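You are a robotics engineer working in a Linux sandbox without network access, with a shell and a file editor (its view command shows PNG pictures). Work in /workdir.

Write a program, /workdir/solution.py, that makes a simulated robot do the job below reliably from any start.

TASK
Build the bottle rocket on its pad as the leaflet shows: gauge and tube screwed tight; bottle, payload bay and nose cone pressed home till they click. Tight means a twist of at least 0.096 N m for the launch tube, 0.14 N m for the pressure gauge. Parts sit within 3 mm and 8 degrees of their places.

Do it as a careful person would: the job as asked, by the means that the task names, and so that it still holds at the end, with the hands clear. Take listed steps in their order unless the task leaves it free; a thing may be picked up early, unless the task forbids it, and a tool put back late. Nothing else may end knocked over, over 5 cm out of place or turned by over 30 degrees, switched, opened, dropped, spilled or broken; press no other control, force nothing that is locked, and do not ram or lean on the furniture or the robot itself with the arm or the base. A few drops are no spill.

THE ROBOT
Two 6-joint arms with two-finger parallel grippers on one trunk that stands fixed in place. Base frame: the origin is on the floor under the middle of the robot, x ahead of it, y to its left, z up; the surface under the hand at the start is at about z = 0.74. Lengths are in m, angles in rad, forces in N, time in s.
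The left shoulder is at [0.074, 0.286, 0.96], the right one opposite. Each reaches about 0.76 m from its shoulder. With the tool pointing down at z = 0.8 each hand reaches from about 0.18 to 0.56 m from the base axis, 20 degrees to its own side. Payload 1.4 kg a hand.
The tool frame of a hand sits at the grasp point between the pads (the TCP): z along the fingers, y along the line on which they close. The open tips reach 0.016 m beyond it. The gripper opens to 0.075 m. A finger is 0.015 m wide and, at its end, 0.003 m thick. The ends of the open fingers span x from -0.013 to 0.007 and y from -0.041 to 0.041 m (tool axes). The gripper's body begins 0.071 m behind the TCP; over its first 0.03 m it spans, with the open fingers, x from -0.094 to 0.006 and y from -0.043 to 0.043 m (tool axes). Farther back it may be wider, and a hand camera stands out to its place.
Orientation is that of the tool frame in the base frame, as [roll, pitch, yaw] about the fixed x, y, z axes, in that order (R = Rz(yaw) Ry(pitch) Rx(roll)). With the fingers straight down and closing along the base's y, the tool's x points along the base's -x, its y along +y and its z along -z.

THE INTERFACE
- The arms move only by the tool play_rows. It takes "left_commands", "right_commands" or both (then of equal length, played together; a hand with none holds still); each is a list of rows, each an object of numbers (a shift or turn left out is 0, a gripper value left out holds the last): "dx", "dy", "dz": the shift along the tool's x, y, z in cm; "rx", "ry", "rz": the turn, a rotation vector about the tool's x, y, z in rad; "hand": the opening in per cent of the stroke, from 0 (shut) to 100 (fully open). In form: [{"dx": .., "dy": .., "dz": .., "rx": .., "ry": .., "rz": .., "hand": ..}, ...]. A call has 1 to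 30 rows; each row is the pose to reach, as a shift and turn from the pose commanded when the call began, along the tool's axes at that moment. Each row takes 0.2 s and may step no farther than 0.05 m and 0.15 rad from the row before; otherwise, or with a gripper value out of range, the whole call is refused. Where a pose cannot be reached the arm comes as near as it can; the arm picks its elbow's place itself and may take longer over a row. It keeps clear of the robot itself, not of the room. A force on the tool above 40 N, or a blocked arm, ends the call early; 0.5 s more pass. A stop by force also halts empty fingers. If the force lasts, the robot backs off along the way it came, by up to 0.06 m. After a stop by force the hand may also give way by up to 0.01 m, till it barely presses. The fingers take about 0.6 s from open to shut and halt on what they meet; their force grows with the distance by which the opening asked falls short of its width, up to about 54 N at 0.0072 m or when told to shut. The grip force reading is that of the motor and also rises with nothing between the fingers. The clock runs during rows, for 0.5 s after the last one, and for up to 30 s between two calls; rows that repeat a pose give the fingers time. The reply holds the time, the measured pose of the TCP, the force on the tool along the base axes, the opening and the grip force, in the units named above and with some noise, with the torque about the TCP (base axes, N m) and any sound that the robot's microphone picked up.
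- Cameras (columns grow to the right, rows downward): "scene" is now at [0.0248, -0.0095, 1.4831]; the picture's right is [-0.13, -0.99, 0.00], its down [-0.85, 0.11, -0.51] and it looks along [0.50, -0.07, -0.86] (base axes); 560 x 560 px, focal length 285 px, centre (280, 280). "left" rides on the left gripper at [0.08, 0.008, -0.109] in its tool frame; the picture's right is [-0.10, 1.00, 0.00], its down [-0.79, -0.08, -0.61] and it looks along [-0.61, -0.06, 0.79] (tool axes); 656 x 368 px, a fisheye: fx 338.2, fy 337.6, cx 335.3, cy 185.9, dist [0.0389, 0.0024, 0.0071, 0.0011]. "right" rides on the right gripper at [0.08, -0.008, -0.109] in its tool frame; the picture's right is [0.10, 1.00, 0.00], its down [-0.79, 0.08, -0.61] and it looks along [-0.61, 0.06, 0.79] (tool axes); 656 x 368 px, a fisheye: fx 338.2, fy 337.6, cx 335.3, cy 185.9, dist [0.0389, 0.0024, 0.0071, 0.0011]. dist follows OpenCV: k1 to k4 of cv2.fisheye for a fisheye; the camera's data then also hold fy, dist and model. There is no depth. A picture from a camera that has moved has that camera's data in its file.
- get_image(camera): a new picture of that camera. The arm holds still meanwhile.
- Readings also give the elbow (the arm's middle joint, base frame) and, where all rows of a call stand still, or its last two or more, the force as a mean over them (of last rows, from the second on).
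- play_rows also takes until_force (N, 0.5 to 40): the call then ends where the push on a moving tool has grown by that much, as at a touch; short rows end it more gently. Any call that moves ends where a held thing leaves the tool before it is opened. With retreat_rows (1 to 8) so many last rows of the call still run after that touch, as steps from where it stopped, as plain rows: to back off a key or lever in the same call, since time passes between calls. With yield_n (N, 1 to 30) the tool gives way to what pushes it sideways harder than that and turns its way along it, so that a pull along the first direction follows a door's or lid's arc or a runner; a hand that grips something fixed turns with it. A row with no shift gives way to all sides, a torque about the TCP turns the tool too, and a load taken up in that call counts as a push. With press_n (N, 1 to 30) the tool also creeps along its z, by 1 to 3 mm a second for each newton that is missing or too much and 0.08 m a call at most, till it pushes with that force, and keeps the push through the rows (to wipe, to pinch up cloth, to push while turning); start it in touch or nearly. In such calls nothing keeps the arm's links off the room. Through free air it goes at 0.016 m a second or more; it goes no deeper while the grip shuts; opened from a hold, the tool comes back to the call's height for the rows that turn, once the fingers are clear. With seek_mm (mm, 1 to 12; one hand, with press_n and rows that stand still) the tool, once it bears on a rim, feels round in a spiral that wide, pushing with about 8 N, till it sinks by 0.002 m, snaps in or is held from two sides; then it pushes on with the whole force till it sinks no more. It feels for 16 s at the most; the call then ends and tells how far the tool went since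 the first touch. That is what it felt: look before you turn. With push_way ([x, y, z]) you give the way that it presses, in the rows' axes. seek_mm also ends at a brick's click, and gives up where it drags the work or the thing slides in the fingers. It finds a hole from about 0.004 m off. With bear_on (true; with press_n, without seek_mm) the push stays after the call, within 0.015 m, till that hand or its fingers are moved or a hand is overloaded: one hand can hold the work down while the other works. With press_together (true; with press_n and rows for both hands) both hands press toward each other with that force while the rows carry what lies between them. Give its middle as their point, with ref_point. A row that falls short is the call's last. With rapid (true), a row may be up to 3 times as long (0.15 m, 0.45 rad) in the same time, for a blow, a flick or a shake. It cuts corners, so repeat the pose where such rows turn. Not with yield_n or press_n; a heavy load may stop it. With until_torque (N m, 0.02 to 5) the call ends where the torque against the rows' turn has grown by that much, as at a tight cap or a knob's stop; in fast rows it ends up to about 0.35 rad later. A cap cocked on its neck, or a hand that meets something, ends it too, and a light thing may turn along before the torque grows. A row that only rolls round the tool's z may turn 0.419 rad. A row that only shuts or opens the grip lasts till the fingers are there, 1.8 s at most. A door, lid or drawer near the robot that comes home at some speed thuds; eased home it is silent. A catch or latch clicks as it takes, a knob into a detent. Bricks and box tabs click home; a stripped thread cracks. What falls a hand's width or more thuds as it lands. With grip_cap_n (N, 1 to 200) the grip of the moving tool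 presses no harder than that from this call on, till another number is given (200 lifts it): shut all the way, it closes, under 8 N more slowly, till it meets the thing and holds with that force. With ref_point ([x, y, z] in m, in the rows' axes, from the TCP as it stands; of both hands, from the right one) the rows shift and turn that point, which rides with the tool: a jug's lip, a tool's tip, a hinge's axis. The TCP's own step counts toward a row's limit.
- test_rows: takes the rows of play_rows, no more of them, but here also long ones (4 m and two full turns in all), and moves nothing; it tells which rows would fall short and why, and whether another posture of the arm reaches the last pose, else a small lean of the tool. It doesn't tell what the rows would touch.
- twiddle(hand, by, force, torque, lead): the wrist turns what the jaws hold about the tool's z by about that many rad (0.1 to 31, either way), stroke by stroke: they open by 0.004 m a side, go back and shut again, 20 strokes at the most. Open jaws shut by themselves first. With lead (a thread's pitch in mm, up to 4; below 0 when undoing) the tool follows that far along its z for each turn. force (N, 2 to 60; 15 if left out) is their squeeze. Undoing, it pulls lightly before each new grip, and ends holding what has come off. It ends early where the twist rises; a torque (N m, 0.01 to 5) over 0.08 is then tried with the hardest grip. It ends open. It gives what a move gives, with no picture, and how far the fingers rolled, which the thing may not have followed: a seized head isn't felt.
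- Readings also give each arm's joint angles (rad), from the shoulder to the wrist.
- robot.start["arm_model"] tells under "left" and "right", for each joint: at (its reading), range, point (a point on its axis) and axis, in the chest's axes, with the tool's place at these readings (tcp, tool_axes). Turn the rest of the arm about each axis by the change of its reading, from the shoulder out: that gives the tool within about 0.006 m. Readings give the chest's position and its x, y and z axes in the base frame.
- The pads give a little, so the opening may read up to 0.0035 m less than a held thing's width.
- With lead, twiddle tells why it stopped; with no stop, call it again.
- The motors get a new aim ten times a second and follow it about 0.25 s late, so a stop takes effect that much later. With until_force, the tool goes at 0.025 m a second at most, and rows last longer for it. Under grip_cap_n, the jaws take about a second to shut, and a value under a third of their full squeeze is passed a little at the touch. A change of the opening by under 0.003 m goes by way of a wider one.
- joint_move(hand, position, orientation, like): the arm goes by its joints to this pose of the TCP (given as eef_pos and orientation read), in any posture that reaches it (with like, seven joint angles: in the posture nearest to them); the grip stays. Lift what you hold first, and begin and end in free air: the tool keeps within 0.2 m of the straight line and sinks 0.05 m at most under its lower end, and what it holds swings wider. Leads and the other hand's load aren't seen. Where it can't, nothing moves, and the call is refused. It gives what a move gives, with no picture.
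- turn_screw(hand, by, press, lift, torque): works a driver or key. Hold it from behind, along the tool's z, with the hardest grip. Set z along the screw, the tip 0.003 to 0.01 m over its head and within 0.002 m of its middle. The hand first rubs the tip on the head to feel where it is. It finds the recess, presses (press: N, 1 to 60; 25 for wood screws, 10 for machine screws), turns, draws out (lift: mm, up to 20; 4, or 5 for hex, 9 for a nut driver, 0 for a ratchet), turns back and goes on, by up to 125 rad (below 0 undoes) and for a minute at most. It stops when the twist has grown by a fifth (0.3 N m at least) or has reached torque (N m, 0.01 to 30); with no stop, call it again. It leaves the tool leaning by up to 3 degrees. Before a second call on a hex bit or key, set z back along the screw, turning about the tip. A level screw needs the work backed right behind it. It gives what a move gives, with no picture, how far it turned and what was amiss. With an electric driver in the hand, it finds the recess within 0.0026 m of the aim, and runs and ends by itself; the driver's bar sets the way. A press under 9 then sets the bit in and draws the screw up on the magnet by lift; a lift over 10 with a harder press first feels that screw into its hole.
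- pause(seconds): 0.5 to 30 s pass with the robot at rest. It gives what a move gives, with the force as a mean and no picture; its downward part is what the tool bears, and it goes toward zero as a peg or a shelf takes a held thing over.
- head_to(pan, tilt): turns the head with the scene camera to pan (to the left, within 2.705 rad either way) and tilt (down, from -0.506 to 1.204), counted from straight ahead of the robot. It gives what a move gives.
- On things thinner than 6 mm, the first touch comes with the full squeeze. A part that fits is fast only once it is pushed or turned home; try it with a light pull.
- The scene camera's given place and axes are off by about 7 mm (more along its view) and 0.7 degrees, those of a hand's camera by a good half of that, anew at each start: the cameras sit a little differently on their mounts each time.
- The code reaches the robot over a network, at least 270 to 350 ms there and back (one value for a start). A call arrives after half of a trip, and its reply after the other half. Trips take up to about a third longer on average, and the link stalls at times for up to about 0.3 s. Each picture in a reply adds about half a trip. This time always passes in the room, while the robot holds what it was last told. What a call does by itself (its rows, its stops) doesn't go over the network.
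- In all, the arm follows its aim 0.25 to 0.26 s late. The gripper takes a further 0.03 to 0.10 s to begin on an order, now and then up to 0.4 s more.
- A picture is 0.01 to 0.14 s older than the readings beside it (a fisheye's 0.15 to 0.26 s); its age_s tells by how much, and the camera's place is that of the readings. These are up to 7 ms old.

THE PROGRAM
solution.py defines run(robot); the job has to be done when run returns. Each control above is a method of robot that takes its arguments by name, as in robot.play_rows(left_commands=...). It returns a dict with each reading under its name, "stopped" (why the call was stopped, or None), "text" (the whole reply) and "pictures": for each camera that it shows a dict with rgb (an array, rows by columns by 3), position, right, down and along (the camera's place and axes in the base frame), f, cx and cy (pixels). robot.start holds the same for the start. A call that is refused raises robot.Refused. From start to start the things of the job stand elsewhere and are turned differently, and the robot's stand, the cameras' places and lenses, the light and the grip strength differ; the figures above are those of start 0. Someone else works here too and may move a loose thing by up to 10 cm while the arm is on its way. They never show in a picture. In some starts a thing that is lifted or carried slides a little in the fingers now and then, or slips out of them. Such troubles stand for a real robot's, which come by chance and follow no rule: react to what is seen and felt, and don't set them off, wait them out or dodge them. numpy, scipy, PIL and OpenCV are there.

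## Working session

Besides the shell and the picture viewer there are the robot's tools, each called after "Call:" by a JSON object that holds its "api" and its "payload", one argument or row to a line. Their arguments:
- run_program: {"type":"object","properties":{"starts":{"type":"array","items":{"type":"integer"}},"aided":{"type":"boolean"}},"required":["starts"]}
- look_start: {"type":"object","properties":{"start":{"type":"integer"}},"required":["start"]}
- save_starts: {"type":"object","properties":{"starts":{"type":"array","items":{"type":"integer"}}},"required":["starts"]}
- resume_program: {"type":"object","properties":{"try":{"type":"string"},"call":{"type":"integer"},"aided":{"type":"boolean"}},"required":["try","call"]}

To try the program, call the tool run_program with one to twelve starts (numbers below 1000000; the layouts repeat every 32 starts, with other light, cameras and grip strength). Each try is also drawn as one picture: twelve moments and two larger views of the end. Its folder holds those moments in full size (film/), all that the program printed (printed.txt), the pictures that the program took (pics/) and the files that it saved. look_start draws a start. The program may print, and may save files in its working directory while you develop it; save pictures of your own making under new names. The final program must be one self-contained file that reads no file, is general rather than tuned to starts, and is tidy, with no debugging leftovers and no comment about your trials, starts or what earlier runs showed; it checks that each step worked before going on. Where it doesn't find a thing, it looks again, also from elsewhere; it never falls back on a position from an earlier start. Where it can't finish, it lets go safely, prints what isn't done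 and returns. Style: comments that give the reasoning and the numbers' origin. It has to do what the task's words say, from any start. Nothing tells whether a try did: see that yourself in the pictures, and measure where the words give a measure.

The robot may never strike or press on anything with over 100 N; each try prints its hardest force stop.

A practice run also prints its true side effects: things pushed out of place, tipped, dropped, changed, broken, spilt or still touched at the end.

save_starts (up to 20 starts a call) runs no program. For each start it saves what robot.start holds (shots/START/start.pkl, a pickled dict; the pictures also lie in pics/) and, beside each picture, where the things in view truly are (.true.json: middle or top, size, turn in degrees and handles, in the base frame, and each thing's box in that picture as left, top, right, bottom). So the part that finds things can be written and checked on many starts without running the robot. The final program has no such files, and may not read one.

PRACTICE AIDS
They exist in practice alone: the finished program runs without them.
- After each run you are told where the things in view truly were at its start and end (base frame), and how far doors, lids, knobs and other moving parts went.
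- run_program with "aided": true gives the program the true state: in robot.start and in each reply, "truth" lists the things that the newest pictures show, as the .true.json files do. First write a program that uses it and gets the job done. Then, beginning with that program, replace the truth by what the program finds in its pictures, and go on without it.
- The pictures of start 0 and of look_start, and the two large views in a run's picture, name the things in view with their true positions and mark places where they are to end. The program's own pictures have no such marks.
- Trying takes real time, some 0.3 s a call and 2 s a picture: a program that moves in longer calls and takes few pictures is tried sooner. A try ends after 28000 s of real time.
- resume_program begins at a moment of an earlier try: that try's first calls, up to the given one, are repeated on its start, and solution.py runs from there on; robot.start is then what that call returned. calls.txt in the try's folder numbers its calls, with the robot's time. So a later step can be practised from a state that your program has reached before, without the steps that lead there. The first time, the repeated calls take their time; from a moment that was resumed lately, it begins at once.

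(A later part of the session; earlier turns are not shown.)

```bash
cd /workdir && wc -l src/*.py dev.py mess.py off.py && cat src/a_base.py src/b_shape.py src/c_parts.py
```

```text
   141 src/a_base.py
   164 src/b_shape.py
   121 src/c_parts.py
    71 src/d_arm_model.py
   187 src/e_world.py
   249 src/f_view.py
   372 src/g_sight.py
   149 src/h_space.py
   108 src/i_arm.py
   338 src/j_plan.py
   139 src/k_scout.py
   279 src/l_hands.py
   317 src/m_job.py
    88 dev.py
    33 mess.py
    95 off.py
  2851 total
import contextlib
import dataclasses
import functools
import itertools
import math
import operator
from dataclasses import dataclass

import cv2
import numpy as np
from scipy.sparse.csgraph import dijkstra
from scipy.spatial import ConvexHull
from scipy.spatial.distance import cdist
from scipy.spatial.transform import Rotation

MM = 1e-3
DEG = math.pi / 180
TURN = 2 * math.pi
TABLE = 0.74
UP = np.array([0.0, 0.0, 1.0])


class Trouble(Exception):
    """A step did not go as planned; it may be tried again."""


# ---------------------------------------------------------------------------
# Rigid motions, as 4 x 4 matrices (most helpers take stacks of them too)
# ---------------------------------------------------------------------------

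def frame(p=(0, 0, 0), R=np.eye(3)):
    p = np.asarray(p, float)
    T = np.zeros(np.broadcast_shapes(p.shape[:-1], R.shape[:-2]) + (4, 4))
    T[..., :3, :3], T[..., :3, 3], T[..., 3, 3] = R, p, 1
    return T


def rot(w):
    """The rotation matrix of a rotation vector."""
    x, y, z = w
    a = math.sqrt(x * x + y * y + z * z) + 1e-12
    K = np.array([[0, -z, y], [z, 0, -x], [-y, x, 0]]) / a
    return np.eye(3) + math.sin(a) * K + (1 - math.cos(a)) * K @ K


def rot_about(k, a):
    i, j = (k + 1) % 3, (k + 2) % 3
    R = np.zeros(np.shape(a) + (3, 3))
    R[..., k, k] = 1
    R[..., i, i] = R[..., j, j] = np.cos(a)
    R[..., j, i] = np.sin(a)
    R[..., i, j] = -R[..., j, i]
    return R


rot_x, rot_y, rot_z = (functools.partial(rot_about, k) for k in range(3))


def rotvec(R):
    return Rotation.from_matrix(R[..., :3, :3]).as_rotvec()


def inv(T):
    R = T[..., :3, :3].swapaxes(-1, -2)
    return frame(-(R @ T[..., :3, 3:])[..., 0], R)


def carry(T, points):
    points = np.asarray(points, float)
    if points.ndim == 1:
        return T[..., :3, :3] @ points + T[..., :3, 3]
    return points @ T[..., :3, :3].swapaxes(-1, -2) + T[..., None, :3, 3]


def nudged(T, d):
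    """T shifted by d[:3] and turned about its own origin by d[3:], both in the outer axes."""
    return frame(T[..., :3, 3] + d[:3], rot(d[3:]) @ T[..., :3, :3])


def offset(A, B):
    """The d for which nudged(A, d) is B."""
    return np.r_[B[:3, 3] - A[:3, 3], rotvec(B[:3, :3] @ A[:3, :3].T)]


def shifted(T, d):
    return frame(T[..., :3, 3] + d, T[..., :3, :3])


def spun(T, angle):
    """T turned about its own z."""
    return T @ frame(R=rot_z(angle))


def swung(T, centre, R):
    """T turned by R about a point."""
    return frame(centre - R @ centre, R) @ T


def norm(v):
    return np.sqrt((np.asarray(v) ** 2).sum(-1))


def unit(v):
    return v / (norm(v)[..., None] + 1e-12)


def wrap(a, period=TURN):
    return (a + period / 2) % period - period / 2


def heading(v):
    return np.arctan2(v[..., 1], v[..., 0])


def level(a):
    return np.stack([np.cos(a), np.sin(a), np.zeros_like(a)], -1)


def lean(T):
    return math.acos(np.clip(T[2, 2], -1, 1))


def onto(a, b):
    """The smallest rotation that takes the direction a to b."""
    axis = np.cross(a, b)
    return rot(unit(axis) * math.atan2(norm(axis), np.dot(a, b)))


def twists(axes, points):
    """Columns (shift of the world's origin, turn) of unit turns about the given lines."""
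    return np.hstack([np.cross(points, axes), axes]).T


def pose_twists(origin, axes=np.eye(3)):
    """The twists of three shifts along, and three turns about, the columns of axes."""
    return np.hstack([np.vstack([axes, np.zeros((3, 3))]), twists(axes.T, origin)])


def six(*values):
    """Three lengths in mm and three angles in degrees, in m and rad."""
    return np.array(values) * np.repeat([MM, DEG], 3)


# ---------------------------------------------------------------------------
# Shapes: turned profiles and convex blocks, with their edges and a ray caster
# ---------------------------------------------------------------------------

class Shape:
    """A solid in its own frame. Lengths are given in mm and kept in m."""

    def __init__(self):
        self.paint = []     # the colour of each face
        self.cones = []     # x, y, r0, z0, r1, z1, face
        self.blocks = []    # planes, faces
        self.marks = []     # points and tangents along the sharp edges
        self.corners = []
        self.bulk = []      # what to keep clear of: middle, half sizes, radius of rounding

    def _face(self, colour):
        self.paint.append(COLOURS.index(colour))
        return len(self.paint) - 1

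    def turned(self, colour, profile, at=(0, 0), soft=()):
        """Add a profile of (r, z) or (r, z, colour from here on), turned about an upright axis.

        The corners listed in soft, and those of under 25 degrees, show no edge."""
        x, y = np.array(at) * MM
        rz = np.array([p[:2] for p in profile], float) * MM
        way = unit(np.diff(rz, axis=0))
        for i, (r, z) in enumerate(rz):
            repaint = len(profile[i]) > 2
            colour = profile[i][2] if repaint else colour
            sharp = repaint or i in (0, len(way)) or way[i - 1] @ way[i] < 0.9
            if i < len(way):
                face = self._face(colour) if sharp else face
                self.cones.append([x, y, r, z, *rz[i + 1], face])
            a = np.linspace(0, TURN, 8 * math.ceil(r / (1.3 * MM)), endpoint=False)
            c, s = np.cos(a), np.sin(a)
            ring = np.c_[x + r * c, y + r * s, z + 0 * a, -s, c, 0 * a]
            self.corners.append(ring[::max(1, len(a) // 16), :3] if r else [[x, y, z]])
            if sharp and i not in soft:
                self.marks.append(ring)
        return self

    def block(self, colour, corners, place=None, edges=True):
        """Add the convex hull of some corners."""
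        corners = np.array(corners, float) * MM
        hull = ConvexHull(corners, qhull_options='Qt C-1e-5')
        planes, members = [], []
        for plane, triangle in zip(hull.equations, hull.simplices):
            same = [i for i, p in enumerate(planes) if p[:3] @ plane[:3] > 0.9995]
            if same:
                members[same[0]] |= set(triangle)
            else:
                planes.append(plane)
                members.append(set(triangle))
        planes = np.array(planes)
        if place is not None:
            corners = carry(place, corners)
            planes = planes @ inv(place)
        self.blocks.append((planes, np.array([self._face(colour) for _ in planes])))
        self.corners.append(corners)
        pairs = {tuple(sorted(a & b)) for a, b in itertools.combinations(members, 2)}
        for pair in sorted(p for p in pairs if len(p) == 2 and edges):
            a, b = corners[list(pair)]
            n = math.ceil(norm(b - a) / MM)
            along = (np.arange(n)[:, None] + 0.5) / n
            self.marks.append(np.hstack([a + along * (b - a), np.tile(unit(b - a), (n, 1))]))
        return self

    def box(self, colour, xs, ys, zs, **more):
        return self.block(colour, list(itertools.product(xs, ys, zs)), **more)

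    def solid(self, xs, ys, zs, r=0):
        """Add an upright box, widened all round by r, to what the arms keep clear of."""
        spans = np.array([xs, ys, zs], float) * MM
        self.bulk.append([*spans.mean(1), *np.ptp(spans, axis=1) / 2, r * MM])
        return self

    def post(self, r, z0, z1):
        return self.solid((0, 0), (0, 0), (z0, z1), r)

    def done(self):
        self.paint = np.array(self.paint)
        self.cones = np.array(self.cones).reshape(-1, 7)
        self.marks = np.vstack(self.marks + [np.zeros((0, 6))])
        self.corners = np.vstack(self.corners)
        self.bulk = np.array(self.bulk).reshape(-1, 7)
        self.low, self.high = self.corners.min(0), self.corners.max(0)
        self.centre = (self.low + self.high) / 2
        self.radius = norm(self.corners - self.centre).max() * 1.03
        skin = [np.zeros((0, 3))]       # points all round the bulk
        for *middle, hx, hy, hz, r in self.bulk:
            rim = r * level(np.arange(10) * TURN / 10) if r else np.array(
                [(a * hx, b * hy, 0) for a in (-1, 0, 1) for b in (-1, 1)])
            skin += [rim + middle + z * UP for z in np.linspace(-hz, hz, 2 + int(hz / 0.015))]
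        self.skin = np.vstack(skin)
        return self

    def distance(self, points):
        """From each point to the bulk; below 0 inside it."""
        bulk = self.bulk
        out = abs(points[:, None] - bulk[:, :3]) - bulk[:, 3:6]
        side = norm(np.maximum(out[..., :2], 0)) + np.minimum(out[..., :2].max(-1), 0) - bulk[:, 6]
        top = out[..., 2]
        return (np.hypot(np.maximum(side, 0), np.maximum(top, 0))
                + np.minimum(np.maximum(side, top), 0)).min(1)

    def edges(self, eye):
        """Points and tangents, about 1 mm apart, of all that may show as an edge from eye."""
        out = [self.marks]
        for x, y, r0, z0, r1, z1, _ in self.cones:
            if abs(z1 - z0) < 1.1 * MM:
                continue
            # A cone's outline is the pair of its lines whose tangent plane holds the eye.
            reach = r0 + (r1 - r0) / (z1 - z0) * (eye[2] - z0)
            away = math.hypot(eye[0] - x, eye[1] - y)
            if abs(reach) >= away:
                continue
            n = math.ceil(math.hypot(r1 - r0, z1 - z0) / MM)
            along = (np.arange(n)[:, None] + 0.5) / n
            for sign in (-1, 1):
                way = level(heading(eye[:2] - [x, y]) + sign * math.acos(reach / away))
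                a, b = r0 * way + [x, y, z0], r1 * way + [x, y, z1]
                out.append(np.hstack([a + along * (b - a), np.tile(unit(b - a), (n, 1))]))
        return np.vstack(out)

    def cast(self, eye, rays, R):
        """Which unit rays may meet this shape, how far along they do, and on which face.

        eye is in the shape's frame, the rays are in axes in which the shape is turned by R."""
        to = self.centre - eye
        gap = to @ to - self.radius ** 2
        near = np.flatnonzero(rays @ (R @ to) > (math.sqrt(gap) if gap > 0 else -9))
        if not len(near):
            return near, np.zeros(0), near
        d = rays[near] @ R
        hits, faces = [], []
        with np.errstate(divide='ignore', invalid='ignore'):
            if len(self.cones):
                x, y, r0, z0, r1, z1, ids = self.cones.T
                dx, dy, dz = d.T[:, :, None]
                ox, oy, oz = eye[0] - x, eye[1] - y, eye[2] - z0
                flat = z1 == z0
                k = (r1 - r0) / (z1 - z0)
                reach = r0 + k * oz
                a = dx * dx + dy * dy - (k * dz) ** 2
                b = ox * dx + oy * dy - reach * k * dz
                root = np.sqrt(b * b - a * (ox * ox + oy * oy - reach * reach))
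                for sign in (-1, 1):
                    t = np.where(flat, -oz / dz, (sign * root - b) / a)
                    share = np.where(flat, (np.hypot(ox + t * dx, oy + t * dy) - r0) / (r1 - r0),
                                     (oz + t * dz) / (z1 - z0))
                    hits.append(np.where((t > 0) & (share >= 0) & (share <= 1), t, np.inf))
                    faces.append(np.broadcast_to(ids.astype(int), t.shape))
            for planes, ids in self.blocks:
                slope = d @ planes[:, :3].T
                t = -(planes[:, :3] @ eye + planes[:, 3]) / slope
                enter = np.where(slope < 0, t, -np.inf)
                first, last = enter.max(1), np.where(slope >= 0, t, np.inf).min(1)
                hits.append(np.where((first < last) & (first > 0), first, np.inf)[:, None])
                faces.append(ids[enter.argmax(1)][:, None])
        hits, faces = np.hstack(hits), np.hstack(faces)
        best = np.arange(len(near)), hits.argmin(1)
        return near, hits[best], faces[best]


# ---------------------------------------------------------------------------
# The things on the table and the robot's own body, as measured from pictures
# ---------------------------------------------------------------------------

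# Each part's frame has its origin in the middle of its foot (a fin's: under the back of its
# T-shaped root, x toward the tip). The colour 'any' stands for what is clear or has no one colour.
COLOURS = ['table', 'green', 'red', 'yellow', 'blue', 'orange', 'wood', 'white', 'grey', 'lead',
           'black', 'brass', 'paper', 'hand', 'any']
ANY = COLOURS.index('any')
PAD_TOP = 22 * MM
SOCKET_PLACE, STUD_PLACE = (-0.028, -0.001, PAD_TOP), (0.0835, -0.0365, PAD_TOP)
RACK_SLOTS = [frame([-0.0255, y, 0.006]) for y in (-0.063, -0.021, 0.021, 0.063)]
STAND_HOLE = frame([-0.05, 0, 0.006])
RAILS = [frame(0.03075 * level(k * TURN / 4) + 0.0115 * UP, rot_z(k * TURN / 4)) for k in range(4)]


def ring(colour, inner, outer, height):
    profile = [(inner, 0), (outer, 0), (outer, height), (inner, height), (inner, 0)]
    return Shape().turned(colour, profile, soft=[4]).post(outer, 0, height)


def can_shape():
    can = Shape().turned('blue', [(19.4, 0), (29.7, 0), (29.7, 63), (27.8, 63), (27.8, 12),
                                  (19.4, 2), (19.4, 0)], soft=[4, 5])
    for k, s in itertools.product(range(4), (-1, 1)):
        place = frame(R=rot_z(k * TURN / 4))
        can.box('blue', (28.5, 38), (s * 5.6, s * 8), (8, 55.8), place=place)
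        can.box('blue', (35.1, 37.99), (s * 2.65, s * 6), (8.01, 55.79), place=place)
    return can.post(30, 0, 63).solid((-38, 38), (-8, 8), (8, 56)).solid((-8, 8), (-38, 38), (8, 56))


def fin_shape():
    blade = [(3, 0), (55.1, 0), (55.1, 21.2), (11.9, 64), (3, 64)]
    # The root counts as 7 mm longer than it is, so that fingers on the blade keep well off it.
    fin = Shape().box('red', (0, 4.1), (-5, 5), (0, 64)).solid((0, 11.5), (-5, 5), (0, 64))
    for x, z in (55, 26), (45, 37), (34, 48), (23, 58), (13, 64):
        fin.solid((0, x), (-2, 2), (0, z))
    return fin.block('red', [(x, y, z) for x, z in blade for y in (-2, 2)])


def rack_shape():
    rack = Shape().box('wood', (-42, 42), (-80.5, 80.5), (0, 5.5))
    for slot, s in itertools.product(RACK_SLOTS, (-1, 1)):
        rack.box('wood', (9, 51), (s * 2.5, s * 7), (-1, 9), place=slot, edges=False)
    return rack.solid((-42, 42), (-81, 81), (0, 6)).solid((-17, 26), (-70, 70), (0, 15))


def leaflet_shape():
    """A card that leans back on a folded foot; x runs along it, y away from its reader."""
    slope = frame(R=rot_x(-0.5))
    sheet = (Shape().box('paper', (-210, 210), (0, 2), (0, 302), place=slope)
             .box('green', (94, 191), (-0.2, 1), (18, 75), place=slope))
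    for z in range(0, 260, 20):
        sheet.solid((-215, 215), (0.54 * z - 3, 190), (z, z + 20))
    return sheet


SHAPES = {name: shape.done() for name, shape in dict(
    pad=Shape().box('green', (-113, 113), (-70, 70), (0, 20.5))
    .solid((-113, 113), (-70, 70), (0, 22)).solid((113, 133), (-30, 30), (0, 16)),
    socket=Shape().turned('grey', [(16.1, -1), (16.1, 20), (11.7, 20), (10.2, 18), (10.2, 2),
                                   (0, 2)], soft=[4]).post(16, 0, 20),
    stud=Shape().turned('brass', [(5, -1), (5, 9), (4, 10), (0, 10)], soft=[1]).post(6, 0, 12),
    rack=rack_shape(),
    stand=Shape().box('wood', (-85.5, 85.5), (-32, 32), (0, 22))
    .solid((-86, 86), (-32, 32), (0, 22)),
    leaflet=leaflet_shape(),
    rocket=Shape().turned('any', [(0, 0), (30, 0), (30, 180), (0, 180)]).post(30, 0, 180).post(80, 50, 100),
    gauge=Shape().turned('brass', [(0, 0), (11.5, 0), (11.5, 13.2, 'black'), (19.7, 13.2),
                                   (19.7, 28), (18, 28, 'white'), (0, 28)])
    .post(12, 0, 13).post(20, 13, 28),
    tube=ring('white', 6.5, 10, 95),
    seal=ring('black', 10.5, 16.5, 7.4),
    collar=Shape().turned('yellow', [(17.3, 0), (29.1, 0), (29.1, 4.4), (23.9, 4.4), (23.9, 46),
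                                     (17.3, 46), (17.3, 0)], soft=[6]).post(29, 0, 5).post(24, 0, 46),
    can=can_shape(),
    fin=fin_shape(),
    bottle=Shape().turned('any', [(13, 0), (13, 9.6, 'red'), (13, 15.3, 'any'), (15, 18), (13, 22),
                                  (25, 60), (26, 78.3, 'red'), (26, 87.3, 'any'), (26, 94.8, 'red'),
                                  (26, 103.8, 'any'), (25.5, 132), (18, 139), (0, 139)])
    .post(16, 0, 40).post(26, 40, 139),
    bay=Shape().turned('white', [(0, 0), (30.2, 0), (30.2, 24), (26.2, 24), (26.2, 32.6),
                                 (23.3, 32.6), (23.3, 24), (0, 24)]).post(30, 0, 24).post(26, 0, 33),
    ballast=Shape().turned('lead', [(0, 0), (21.25, 0), (21.25, 18), (14.5, 18, 'black'),
                                    (14.5, 12.9, 'lead'), (0, 12.9)]).post(21.3, 0, 18),
    chute=Shape().turned('orange', [(0, 0), (10.7, 0), (13.6, 2.9), (13.6, 14.9, 'white'),
                                    (13.6, 19.5, 'orange'), (13.6, 31.1), (10.7, 34), (0, 34)])
    .post(14, 0, 34),
    nose=Shape().turned('red', [(0, 0), (29.1, 0), (29.2, 20), (29.6, 35), (28.3, 50), (24.5, 62),
                                (17.7, 75), (11, 84), (5.7, 90.5), (0, 93)])
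    .post(29.6, 0, 56).post(24, 0, 72).post(15, 0, 87).post(6, 0, 93),
).items()}

# A finger's cross-sections from the tip back: z, x of its front and back, y of its inner and
# outer face at the front, y of its outer face at the back; y counts from where the pads meet.
FINGER = np.array([(15.0, 6.6, -5.7, 0.0, 2.65, 2.65),
                   (-12.1, 6.5, -28.4, 0.65, 7.6, 5.0),
                   (-50.5, 6.7, -64.7, 3.7, 23.3, 9.0),
                   (-60.0, 4.5, -80.0, 4.5, 25.2, 12.0)])


def finger_shape(side):
    finger = Shape()
    rings = [[(front, side * inner, z), (front, side * outer, z), (back, side * inner, z),
              (back, side * thin, z)] for z, front, back, inner, outer, thin in FINGER]
    for a, b in zip(rings, rings[1:]):
        finger.block('hand', a + b)
    return finger.done()


FINGERS = {side: finger_shape(side) for side in (-1, 1)}
# The gripper's body with its slides, its motor, and the camera on its stalk, in the tool's frame.
PALM = (Shape().box('any', (-94, 8), (-58, 58), (-101, -61))
        .box('any', (-80, -8), (-36, 36), (-200, -101))
        .box('any', (-10, 66), (-12, 12), (-135, -112)).done())
CAMERA_CASE = Shape().box('any', (62, 100), (-24, 24), (-132, -92)).done()
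TRUNK = (Shape().box('any', (-80, 160), (-435, 435), (795, 857))
         .solid((-80, 165), (-440, 440), (790, 862)).post(60, 857, 1500).done())
LINK = Shape().turned('any', [(0, -50), (56, -50), (56, 310), (0, 310)]).done()
```

```bash
cd /workdir && cat src/d_arm_model.py src/e_world.py
```

```text
# ---------------------------------------------------------------------------
# The arms' kinematics
# ---------------------------------------------------------------------------

# Link lengths and joint ranges are those of robot.start["arm_model"]. The angles here are the
# right arm's six moving joints; the left arm is the same arm on the other side.
DOWN = np.diag([-1.0, 1.0, -1.0])
UPPER_ARM, FOREARM, WRIST_LINK = 0.264, np.array([0.245, 0, 0.06]), 0.074
WRIST = np.array([-0.044, 0, -0.1663])      # where the last two axes meet, in the tool's frame
# The elbow is kept from straightening fully, and from folding the hand into the upper arm.
JOINT_LOW = np.array([-1.9, -1.51, 0.36, -1.51, 0.35, -2.03])
JOINT_HIGH = np.array([1.9, 2.03, 2.66, 1.51, 2.79, 2.03])


def shoulder(side):
    return np.array([0.06, 0.3 * side, 0.96])


def pointing(yaw, tilt):
    """The tool's axes with the fingers leaning from straight down by tilt, toward yaw."""
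    return rot_z(yaw) @ rot_y(-tilt) @ DOWN


def forward(side, q):
    """A point on each joint's axis, these axes, and the tool's pose."""
    q = np.moveaxis(q, -1, 0)
    R0 = rot_z(q[0])
    R1, R2 = R0 @ rot_y(q[1]), R0 @ rot_y(q[1] + q[2] - TURN / 4)
    R3 = R0 @ rot_y(q[1] + q[2] + q[3] - TURN / 2)
    R4 = R3 @ rot_x(TURN / 4 - q[4])
    R5 = R4 @ rot_z(-q[5]) @ DOWN
    links = [shoulder(side) + 0 * R0[..., 0], 0.02 * R0[..., 0], UPPER_ARM * R1[..., 2],
             R2 @ FOREARM, -WRIST_LINK * R3[..., 2], 0 * R0[..., 0]]
    points = np.cumsum(np.stack(links, -2), -2)
    axes = np.stack([R0[..., 2], R0[..., 1], R0[..., 1], R0[..., 1], -R3[..., 0], R5[..., 2]], -2)
    return points, axes, frame(points[..., 5, :] - R5 @ WRIST, R5)


def inverse(side, T):
    """The joint angles for a pose of the tool; out of reach, the elbow comes out straight."""
    wrist = carry(T, WRIST) - shoulder(side)
    q0 = heading(wrist)
    M = rot_z(-q0) @ T[..., :3, :3] @ DOWN
    pitch = np.arctan2(M[..., 0, 2], M[..., 2, 2])
    aside = -np.arcsin(np.clip(M[..., 1, 2], -1, 1))
    N = rot_x(-aside) @ rot_y(-pitch) @ M
    out = norm(wrist[..., :2]) - 0.02 + WRIST_LINK * np.sin(pitch)
    high = wrist[..., 2] + WRIST_LINK * np.cos(pitch)
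    a, b = UPPER_ARM, norm(FOREARM)
    bend = np.arccos(np.clip((out ** 2 + high ** 2 - a * a - b * b) / (2 * a * b), -1, 1))
    q1 = np.arctan2(out, high) - np.arctan2(b * np.sin(bend), a + b * np.cos(bend))
    q2 = bend + math.atan2(FOREARM[2], FOREARM[0])
    return np.stack([q0, q1, q2, pitch - q1 - q2 + TURN / 2, TURN / 4 - aside,
                     -heading(N[..., 0])], -1)


def slack(q):
    """How far the nearest joint is from the end of its range."""
    return np.minimum(q - JOINT_LOW, JOINT_HIGH - q).min(-1)


def weight_torques(q):
    """Roughly the torques, in N m, that the arm's own weight puts on joints 1 to 4."""
    _, q1, q2, q3, q4, _ = np.moveaxis(q, -1, 0)
    pitch = q1 + q2 + q3 - TURN / 2
    third = -np.sin(pitch) * (0.8 + 0.53 * np.sin(q4))
    second = third + 17.6 * (FOREARM[0] * np.sin(q1 + q2) - FOREARM[2] * np.cos(q1 + q2))
    return np.stack([second + 7.5 * np.sin(q1), second, third,
                     0.53 * np.cos(pitch) * np.cos(q4)], -1)


# ---------------------------------------------------------------------------
# What is where: one Kalman filter over the arms' errors, the cameras and the things
# ---------------------------------------------------------------------------

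class Filter:
    def __init__(self):
        self.members = []
        self.P = np.zeros((0, 0))

    def enrol(self, member, sigma):
        """Give a member its share of the state, and return where that lies."""
        start = len(self.P)
        self.P = np.pad(self.P, (0, len(sigma)))
        self.P[start:, start:] = np.diag(np.square(sigma))
        self.members.append(member)
        return slice(start, len(self.P))

    def correct(self, step):
        for member in self.members:
            if step[member.at].any():
                member.correct(step[member.at])

    @contextlib.contextmanager
    def supposing(self):
        """What is changed or learnt in here is forgotten afterwards."""
        P, saved = self.P.copy(), [dict(vars(member)) for member in self.members]
        yield
        self.P = P
        for member, fields in zip(self.members, saved):
            vars(member).update(fields)


class Node:
    """A frame that rides on a parent (None: the room). Its place there is being estimated."""

    def __init__(self, state, parent=None, local=np.eye(4), sigma=np.zeros(6)):
        self.state, self.parent, self.local = state, parent, local
        self.at = state.enrol(self, sigma)

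    def pose(self):
        return self.parent.pose() @ self.local if self.parent else self.local

    def place(self):
        return self.pose()[:3, 3]

    def jacobian(self):
        """The twist of this frame in the room for each unit of the state."""
        if self.parent:
            J, axes = self.parent.jacobian(), self.parent.pose()[:3, :3]
        else:
            J, axes = np.zeros((6, len(self.state.P))), np.eye(3)
        J[:, self.at] += pose_twists(self.place(), axes)
        return J

    def correct(self, step):
        self.local = nudged(self.local, step)

    def blur(self, sigma, pivot=None, axes=np.eye(3)):
        """Allow that it has shifted, and turned about a pivot; all is given in its parent's frame."""
        M = pose_twists(np.zeros(3) if pivot is None else pivot - self.local[:3, 3], axes)
        self.state.P[self.at, self.at] += M * np.square(sigma) @ M.T

    def put(self, parent, local, sigma, pivot=None):
        """Forget where it was."""
        self.parent, self.local = parent, local
        self.state.P[self.at] = self.state.P[:, self.at] = 0
        self.blur(sigma, pivot)


class Thing(Node):
    def __init__(self, state, kind, *where):
        super().__init__(state, *where)
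        self.kind, self.shape = kind, SHAPES[kind]
        self.found = self.parent is not None
        self.built = False      # it has been fitted to the rocket
        self.touched = False    # it has been between the fingers, and so may have fallen over
        self.seat = None        # the place in which it has last stood or been tried
        self.last_place = None

    def known(self):
        return self.found and (not isinstance(self.parent, Thing) or self.parent.known())

    def rides_on(self, other):
        return other in (self, self.parent) or isinstance(self.parent, Thing) and self.parent.rides_on(other)

    def middle(self):
        return carry(self.pose(), self.shape.centre)


class Finger(Node):
    """Seeing the fingers tells how the camera sits on the hand."""

    def __init__(self, arm, side):
        self.state, self.parent, self.side = arm.state, arm, side
        self.kind, self.shape = 'finger', FINGERS[side]

    @property
    def local(self):
        return frame([0, self.side * self.parent.gap / 2, 0])

    def jacobian(self):
        return self.parent.jacobian()


class ArmModel:
    """Where an arm truly is, given its readings.

    The readings are off by an offset in each joint, by the joints' give under the arm's weight,
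    by a shift and tilt of the mount, and by a small rest that changes from posture to posture."""

    TYPICAL = np.r_[np.zeros(6), 0, 0, 0.01, 0.008, np.zeros(4), -0.018, np.zeros(6)]
    DRIFT = six(0.7, 0.7, 0.7, 0.08, 0.08, 0.08)
    SPREAD = np.r_[0.015, 0.015, 0.02, 0.04, 0.04, 0.025, 0.001, 0.0015, 0.006, 0.008,
                   0.004, 0.004, 0.005, 0.004, 0.007, DRIFT]

    def __init__(self, state, name, start):
        self.state, self.name, self.side = state, name, 1 if name == 'left' else -1
        self.errors = self.TYPICAL.copy()
        self.at = state.enrol(self, self.SPREAD)
        self.q = None
        self.read(start)
        self.fingers = [Finger(self, side) for side in (-1, 1)]
        self.camera = Node(state, self, inv(self.reading) @ camera_pose(start['pictures'][name]),
                           six(3, 2.5, 4, 0.3, 0.3, 0.3))

    def read(self, reply):
        position, angles, self.gap, self.force, self.moment = (
            np.array(reply[f'{self.name}_{key}'])
            for key in ('eef_pos', 'orientation', 'finger_gap', 'wrist_force', 'moment'))
        self.reading = frame(position, Rotation.from_euler('xyz', angles).as_matrix())
        q = inverse(self.side, self.reading)
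        if self.q is not None:
            rest = slice(self.at.stop - 6, self.at.stop)
            keep = math.exp(-norm(q - self.q) / 0.4)
            self.errors[-6:] *= keep
            self.state.P[rest] *= keep
            self.state.P[:, rest] *= keep
            self.state.P[rest, rest] += np.diag(self.DRIFT ** 2 * (1 - keep ** 2))
        self.q = q
        self.correct(0)

    def correct(self, step):
        self.errors = self.errors + step
        R = rot([*self.errors[13:15], 0])
        self.mount = frame(shoulder(self.side) - R @ shoulder(self.side) + self.errors[10:13], R)
        self.points, self.axes, self.tool = self.chain(self.q)

    def bend(self, q):
        bend = np.zeros_like(q) + self.errors[:6]
        bend[..., 1:5] += self.errors[6:10] * weight_torques(q)
        return bend

    def chain(self, q):
        """As forward(), but what is true when the joints read q."""
        points, axes, tool = forward(self.side, q + self.bend(q))
        return (carry(self.mount, points), axes @ self.mount[:3, :3].T,
                nudged(self.mount @ tool, self.errors[-6:]))

    def solve(self, T):
        """What the joints have to read for the tool to be truly at T."""
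        q = inverse(self.side, inv(self.mount) @ nudged(T, -self.errors[-6:]))
        return q - self.bend(q - self.bend(q))

    def pose(self):
        return self.tool

    def jacobian(self):
        J = np.zeros((6, len(self.state.P)))
        joints = twists(self.axes, self.points)
        J[:, self.at] = np.hstack([joints, joints[:, 1:5] * weight_torques(self.q),
                                   pose_twists(self.points[0])[:, :5],
                                   pose_twists(self.tool[:3, 3])])
        return J

    def bodies(self, camera):
        """What of this arm may hide things from a camera."""
        links = [(LINK, frame(a, onto(UP, b - a))) for a, b in zip(self.points[1:3], self.points[2:4])]
        case = [] if camera is self.camera else [(CAMERA_CASE, self.tool)]
        return ([(shape, T, None) for shape, T in links + case + [(PALM, self.tool)]]
                + [(finger.shape, finger.pose(), finger) for finger in self.fingers])


def camera_pose(picture):
    return frame(picture['position'], Rotation.from_matrix(
        np.array([picture[axis] for axis in ('right', 'down', 'along')]).T).as_matrix())
```

```bash
cd /workdir && cat src/f_view.py
```

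```text
# ---------------------------------------------------------------------------
# Pictures: colours, templates and edges
# ---------------------------------------------------------------------------

# A pixel is described by log(red / green), log(blue / green) and log brightness, each less the
# table's, which takes out the light and the camera's colour cast. Each row is one shade of a
# colour: the mean of these three, their standard deviations, and their correlations.
#SHADES


def shade_weights():
    """Each shade's log likelihood, as weights on the products of a pixel's three figures."""
    rows = []
    for _, *figures in SHADES:
        mean, sigma, (ab, ac, bc) = np.reshape(figures, (3, 3))
        C = np.array([[1, ab, ac], [ab, 1, bc], [ac, bc, 1]]) * np.outer(sigma, sigma)
        M = np.c_[np.eye(3), -mean]
        Q = -0.5 * M.T @ np.linalg.inv(C) @ M
        Q[3, 3] -= 0.5 * math.log(np.linalg.det(C))
        rows.append((Q * (2 - np.eye(4)))[np.triu_indices(4)])
    return np.float32(rows)


def cast(bodies, eye, rays):
    """For each ray: the depth, the number of the body, the face and the colour that it meets."""
    depth = np.full(len(rays), 9.0)
    who, face, colour = np.full(len(rays), -1), np.zeros(len(rays), int), np.zeros(len(rays), int)
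    for i, (shape, T, _) in enumerate(bodies):
        hit, d, f = shape.cast((eye - T[:3, 3]) @ T[:3, :3], rays, T[:3, :3])
        nearer = d < depth[hit]
        hit, f = hit[nearer], f[nearer]
        depth[hit], who[hit], face[hit], colour[hit] = d[nearer], i, f, shape.paint[f]
    return depth, who, face, colour


def grid(low, counts, step):
    u, v = np.meshgrid(*(low[k] + step * np.arange(counts[k]) for k in (0, 1)))
    return np.stack([u, v], -1)


class View:
    """One picture, with its lens and the likeness of each pixel to each colour."""

    WEIGHTS = shade_weights()

    def __init__(self, picture, camera, posture):
        self.camera, self.posture = camera, posture
        self.rgb = cv2.GaussianBlur(np.float32(picture['rgb']), (0, 0), 0.7)
        self.size = np.array(self.rgb.shape[1::-1])
        self.f = np.array([picture['f'], picture.get('fy', picture['f'])])
        self.centre = np.array([picture['cx'], picture['cy']])
        self.bulge = np.r_[1, picture['dist']] if 'dist' in picture else None
        self.likeness = self.brightness = None

    def project(self, X):
        T = self.camera.pose()
        X = (X - T[:3, 3]) @ T[:3, :3]
        r = norm(X[..., :2]) + 1e-12
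        a = np.minimum(np.arctan2(r, X[..., 2]), 1.45)
        out = np.tan(a) if self.bulge is None else a * np.polyval(self.bulge[::-1], a * a)
        return X[..., :2] * (out / r)[..., None] * self.f + self.centre

    def rays(self, uv):
        xy = (uv.reshape(-1, 2) - self.centre) / self.f
        r = norm(xy) + 1e-12
        a = np.arctan(r) if self.bulge is None else r
        for _ in range(0 if self.bulge is None else 5):
            a = r / np.polyval(self.bulge[::-1], a * a)
        return np.c_[xy * (np.sin(a) / r)[:, None], np.cos(a)] @ self.camera.pose()[:3, :3].T

    def cast(self, bodies, uv):
        found = cast(bodies, self.camera.place(), self.rays(uv))
        return [a.reshape(uv.shape[:-1]) for a in found]

    def on_plane(self, uv, z):
        eye, rays = self.camera.place(), self.rays(uv)
        along = (z - eye[2]) / np.minimum(rays[:, 2], -0.02)
        return (eye + rays * along[:, None]).reshape(uv.shape[:-1] + (3,))

    def shows(self, uv, margin=0):
        return ((uv >= margin) & (uv <= self.size - 1 - margin)).all(-1)

    def scale(self, X):
        """Pixels for each metre at X."""
        return self.f[0] / norm(X - self.camera.place())

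    def slopes(self, X, ways):
        """How far, in pixels along ways, the points X move for each unit of their twist."""
        moved = self.project(X + 1e-5 * np.r_[np.zeros((1, 3)), np.eye(3)][:, None])
        D = ((moved[1:] - moved[0]) * ways).sum(-1).T / 1e-5
        return np.hstack([D, np.cross(X, D)])

    def figures(self, bodies, last):
        """Each pixel's three figures, and the table's colour that they were counted from."""
        logs = np.log(self.rgb + 8) @ np.float32([[1, 0, 1 / 3], [-1, -1, 1 / 3], [0, 1, 1 / 3]])
        uv = grid((6, 6), self.size // 12, 12)
        x, y, _ = np.moveaxis(self.on_plane(uv, TABLE), -1, 0)
        bare = logs[uv[..., 1], uv[..., 0]][
            (self.cast(bodies, uv)[1] < 0) & (x > 0.2) & (x < 0.8) & (abs(y) < 0.6)]
        # The table is the commonest greyish blue in sight.
        bare = bare[(norm(bare[:, :2] - [-0.12, 0.1]) < 0.25) & (bare[:, 1] > bare[:, 0] - 0.03)]
        table = np.median(bare, 0) if len(bare) > 40 or last is None and len(bare) else last
        if table is None:
            raise Trouble('the table is not in sight')
        return logs - table, table

    def read_colours(self, bodies, last):
        figures, table = self.figures(bodies, last)
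        terms = np.vstack([figures.reshape(-1, 3).T, np.ones((1, self.size.prod()), np.float32)])
        i, j = np.triu_indices(4)
        odds = self.WEIGHTS @ (terms[i] * terms[j])
        # -2 is the log likelihood of a colour that belongs to nothing here.
        best = np.maximum(odds.max(0), -2)
        self.likeness = np.full((len(COLOURS), self.size.prod()), 0.6, np.float16)
        for c, colour in enumerate(COLOURS[:ANY]):
            own = odds[[name == colour for name, *_ in SHADES]].max(0)
            self.likeness[c] = 1 / (1 + ((best - own) / 3) ** 2)
        self.brightness = math.exp(table[2])
        return table

    def like(self, colour, uv):
        u, v = np.moveaxis(np.clip(np.rint(uv), 0, self.size - 1).astype(int), -1, 0)
        return np.float32(self.likeness[colour, v * self.size[0] + u])

    def match(self, group, others, reach, detail=26):
        """Slide a drawing of some bodies over the picture, by up to reach pixels.

        Returns a score from -1 (not there) over 0 (can't tell) to 1, the share of the drawing
        that is in sight, the best shift, and that shift's covariance."""
        corners = np.vstack([carry(T, shape.corners) for shape, T, _ in group])
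        uv = np.clip(self.project(corners), -0.3 * self.size, 1.3 * self.size)
        step = max(1.0, math.sqrt(np.ptp(uv, axis=0).prod()) / detail, reach / 24)
        n = math.ceil(reach / step)
        counts = (np.ptp(uv, axis=0) / step).astype(int) + 8 + 2 * n
        uv = grid(uv.min(0) - (n + 3) * step, counts, step)
        inner = slice(n, counts[1] - n), slice(n, counts[0] - n)
        depth, who, _, colour = self.cast(group, uv[inner])
        behind, _, _, backdrop = self.cast(others, uv)
        drawn = (who >= 0) & (colour != ANY)
        if not drawn.any():
            return 0, 0, None, None
        clear = self.shows(uv) & (behind > depth.min())
        seen = drawn & (depth < behind[inner] + 0.002)
        share = (seen & clear[inner]).sum() / drawn.sum()
        if seen.sum() < 8:
            return 0, share, None, None
        usual = self.like(backdrop, uv)
        # Beyond the table lies a pale wall, against which white proves nothing.
        wall = (behind > 8) & (abs(self.on_plane(uv, TABLE)[..., :2] - AREA[0]) > np.add(AREA[1], 0.1)).any(-1)
        usual[wall] = np.maximum(usual[wall], self.like(COLOURS.index('white'), uv[wall]))

        def slide(values, mask):
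            return cv2.matchTemplate(np.float32(values * clear), np.float32(mask), cv2.TM_CCORR)

        gains = {c: self.like(c, uv) - usual for c in np.unique(colour[seen])}
        gain = sum(slide(values, seen & (colour == c)) for c, values in gains.items())
        count = slide(1, seen)
        # Its colours have to end at its outline.
        near, far = (cv2.dilate(np.uint8(who >= 0), np.ones((k, k))) for k in (3, 7))
        stray = slide(np.max([0 * usual, *gains.values()], 0), far > near) / (slide(1, far > near) + 4)
        scores = gain / np.maximum(count, max(0.5 * seen.sum(), 10)) - stray
        shifts = grid((-n * step, -n * step), scores.shape[::-1], step).reshape(-1, 2)
        scores = scores.ravel()
        best = scores.argmax()
        weights = np.exp((scores - scores[best]) / 0.03)
        weights /= weights.sum()
        near_best = weights * (norm(shifts - shifts[best]) < 1.5 * step)
        shift = near_best @ shifts / near_best.sum()
        spread = (shifts - shift).T * weights @ (shifts - shift) + np.eye(2) * (1 + 0.7 * step) ** 2
        return scores[best], count.ravel()[best] / drawn.sum(), shift, spread

    def outlines(self, nodes, bodies):
        """For each node, sample the edges that ought to show: points and tangents in its own
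        frame, the colours on either side, and which side is the node's (0: both)."""
        eye, drafts = self.camera.place(), []
        for node in nodes:
            T = node.pose()
            edges = node.shape.edges(carry(inv(T), eye))
            apart = max(1.0, 2.5 / (self.scale(T[:3, 3]) * MM), len(edges) / 700)
            edges = edges[np.arange(0, len(edges), apart).astype(int)]
            X, uv, normal, stretch = self.edge_places(T, edges)
            keep = self.shows(uv, 6) & (stretch > 0.35)
            drafts.append((edges[keep], norm(X - eye)[keep],
                           uv[keep, None] + normal[keep, None] * np.c_[[-2.2, -0.5, 0.5, 2.2]]))
        hits = self.cast(bodies, np.vstack([draft[2] for draft in drafts]))
        ends = np.cumsum([len(draft[0]) for draft in drafts])[:-1]
        samples = {}
        for node, (edges, distance, _), depth, who, face, colour in zip(
                nodes, drafts, *(np.split(a, ends) for a in hits)):
            own = who[:, 1:3] == [owner for _, _, owner in bodies].index(node)
            beyond = depth[:, 1:3] - distance[:, None]
            slop = 1 / self.scale(node.place())
            in_sight = ((beyond > np.where(own, -0.01, -0.002) - 3 * slop).all(1)
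                        & (own & (beyond < 0.005 + 3 * slop)).any(1))
            face = 1000 * who + face
            crease = (face[:, 1] != face[:, 2]) | (abs(beyond[:, 0] - beyond[:, 1]) > 0.008)
            alone = (face[:, 0] == face[:, 1]) & (face[:, 2] == face[:, 3])
            contrast = ((colour[:, 1] != colour[:, 2]) & (colour[:, 0] == colour[:, 1])
                        & (colour[:, 2] == colour[:, 3]))
            painted = (own & (colour[:, 1:3] != ANY)).any(1)
            keep = in_sight & painted & (contrast | crease & alone & (node.kind != 'finger'))
            samples[node] = edges[keep], colour[keep, 1:3], (own[:, 0] * 1.0 - own[:, 1])[keep]
        return samples

    def support(self, node, bodies):
        """For each sample of a node's edges, how much better than by chance an edge shows just there."""
        edges, colours, _ = self.outlines([node], bodies)[node]
        if len(edges) < 6:
            return np.zeros(1)
        _, uv, normal, _ = self.edge_places(node.pose(), edges)
        miss, quality = self.find_edges(uv, normal, colours, 2)
        return quality / (1 + miss ** 2) - 0.1

    def edge_places(self, T, edges):
        X = carry(T, edges[:, :3])
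        uv = self.project(X)
        along = self.project(X + edges[:, 3:] @ T[:3, :3].T * 1e-4) - uv
        return X, uv, unit(along)[:, ::-1] * [1, -1], norm(along) / (1e-4 * self.scale(X))

    def find_edges(self, uv, normal, colours, reach):
        """How far along each normal the edge is found, and how well it shows (0 to 1)."""
        pitch = 0.5 if reach < 4 else 1.0
        n = round(1 / pitch)
        s = np.arange(-reach - 4, reach + 4.01, pitch)
        line = uv[:, None] + s[:, None] * normal[:, None]
        aside = normal[:, None, ::-1] * [1, -1]
        rgb = sum(cv2.remap(self.rgb, np.float32(line + k * aside), None, cv2.INTER_LINEAR,
                            borderMode=cv2.BORDER_REPLICATE) for k in (-1, 0, 1)) / 3
        lead = self.like(colours[:, :1], line) - self.like(colours[:, 1:], line)

        def at(values, pixels):
            """The values that many pixels on from each place within reach."""
            start = round((4 + pixels) * n)
            return values[:, start:start + len(s) - 8 * n]

        d = pitch
        before, here, after = (norm(at(rgb, k + d) - at(rgb, k - d)) / (2 * d * self.brightness)
                               for k in (-d, 0, d))
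        change = sum(at(lead, -k) - at(lead, k) for k in (1, 2, 3)) / 3
        s = s[4 * n:-4 * n]
        contrast = colours[:, :1] != colours[:, 1:]
        quality = here / (here + 0.04) * np.where(contrast, np.clip(0.35 + 0.5 * change, 0.05, 1), 0.6)
        quality *= (here > before) & (here >= after) & (here > 0.015)
        best = np.arange(len(uv)), (quality * np.exp(-(s / reach) ** 2)).argmax(1)
        before, here, after = before[best], here[best], after[best]
        peak = np.clip(0.5 * (before - after) / (before - 2 * here + after - 1e-9), -0.5, 0.5)
        return s[best[1]] + pitch * peak, quality[best]
```

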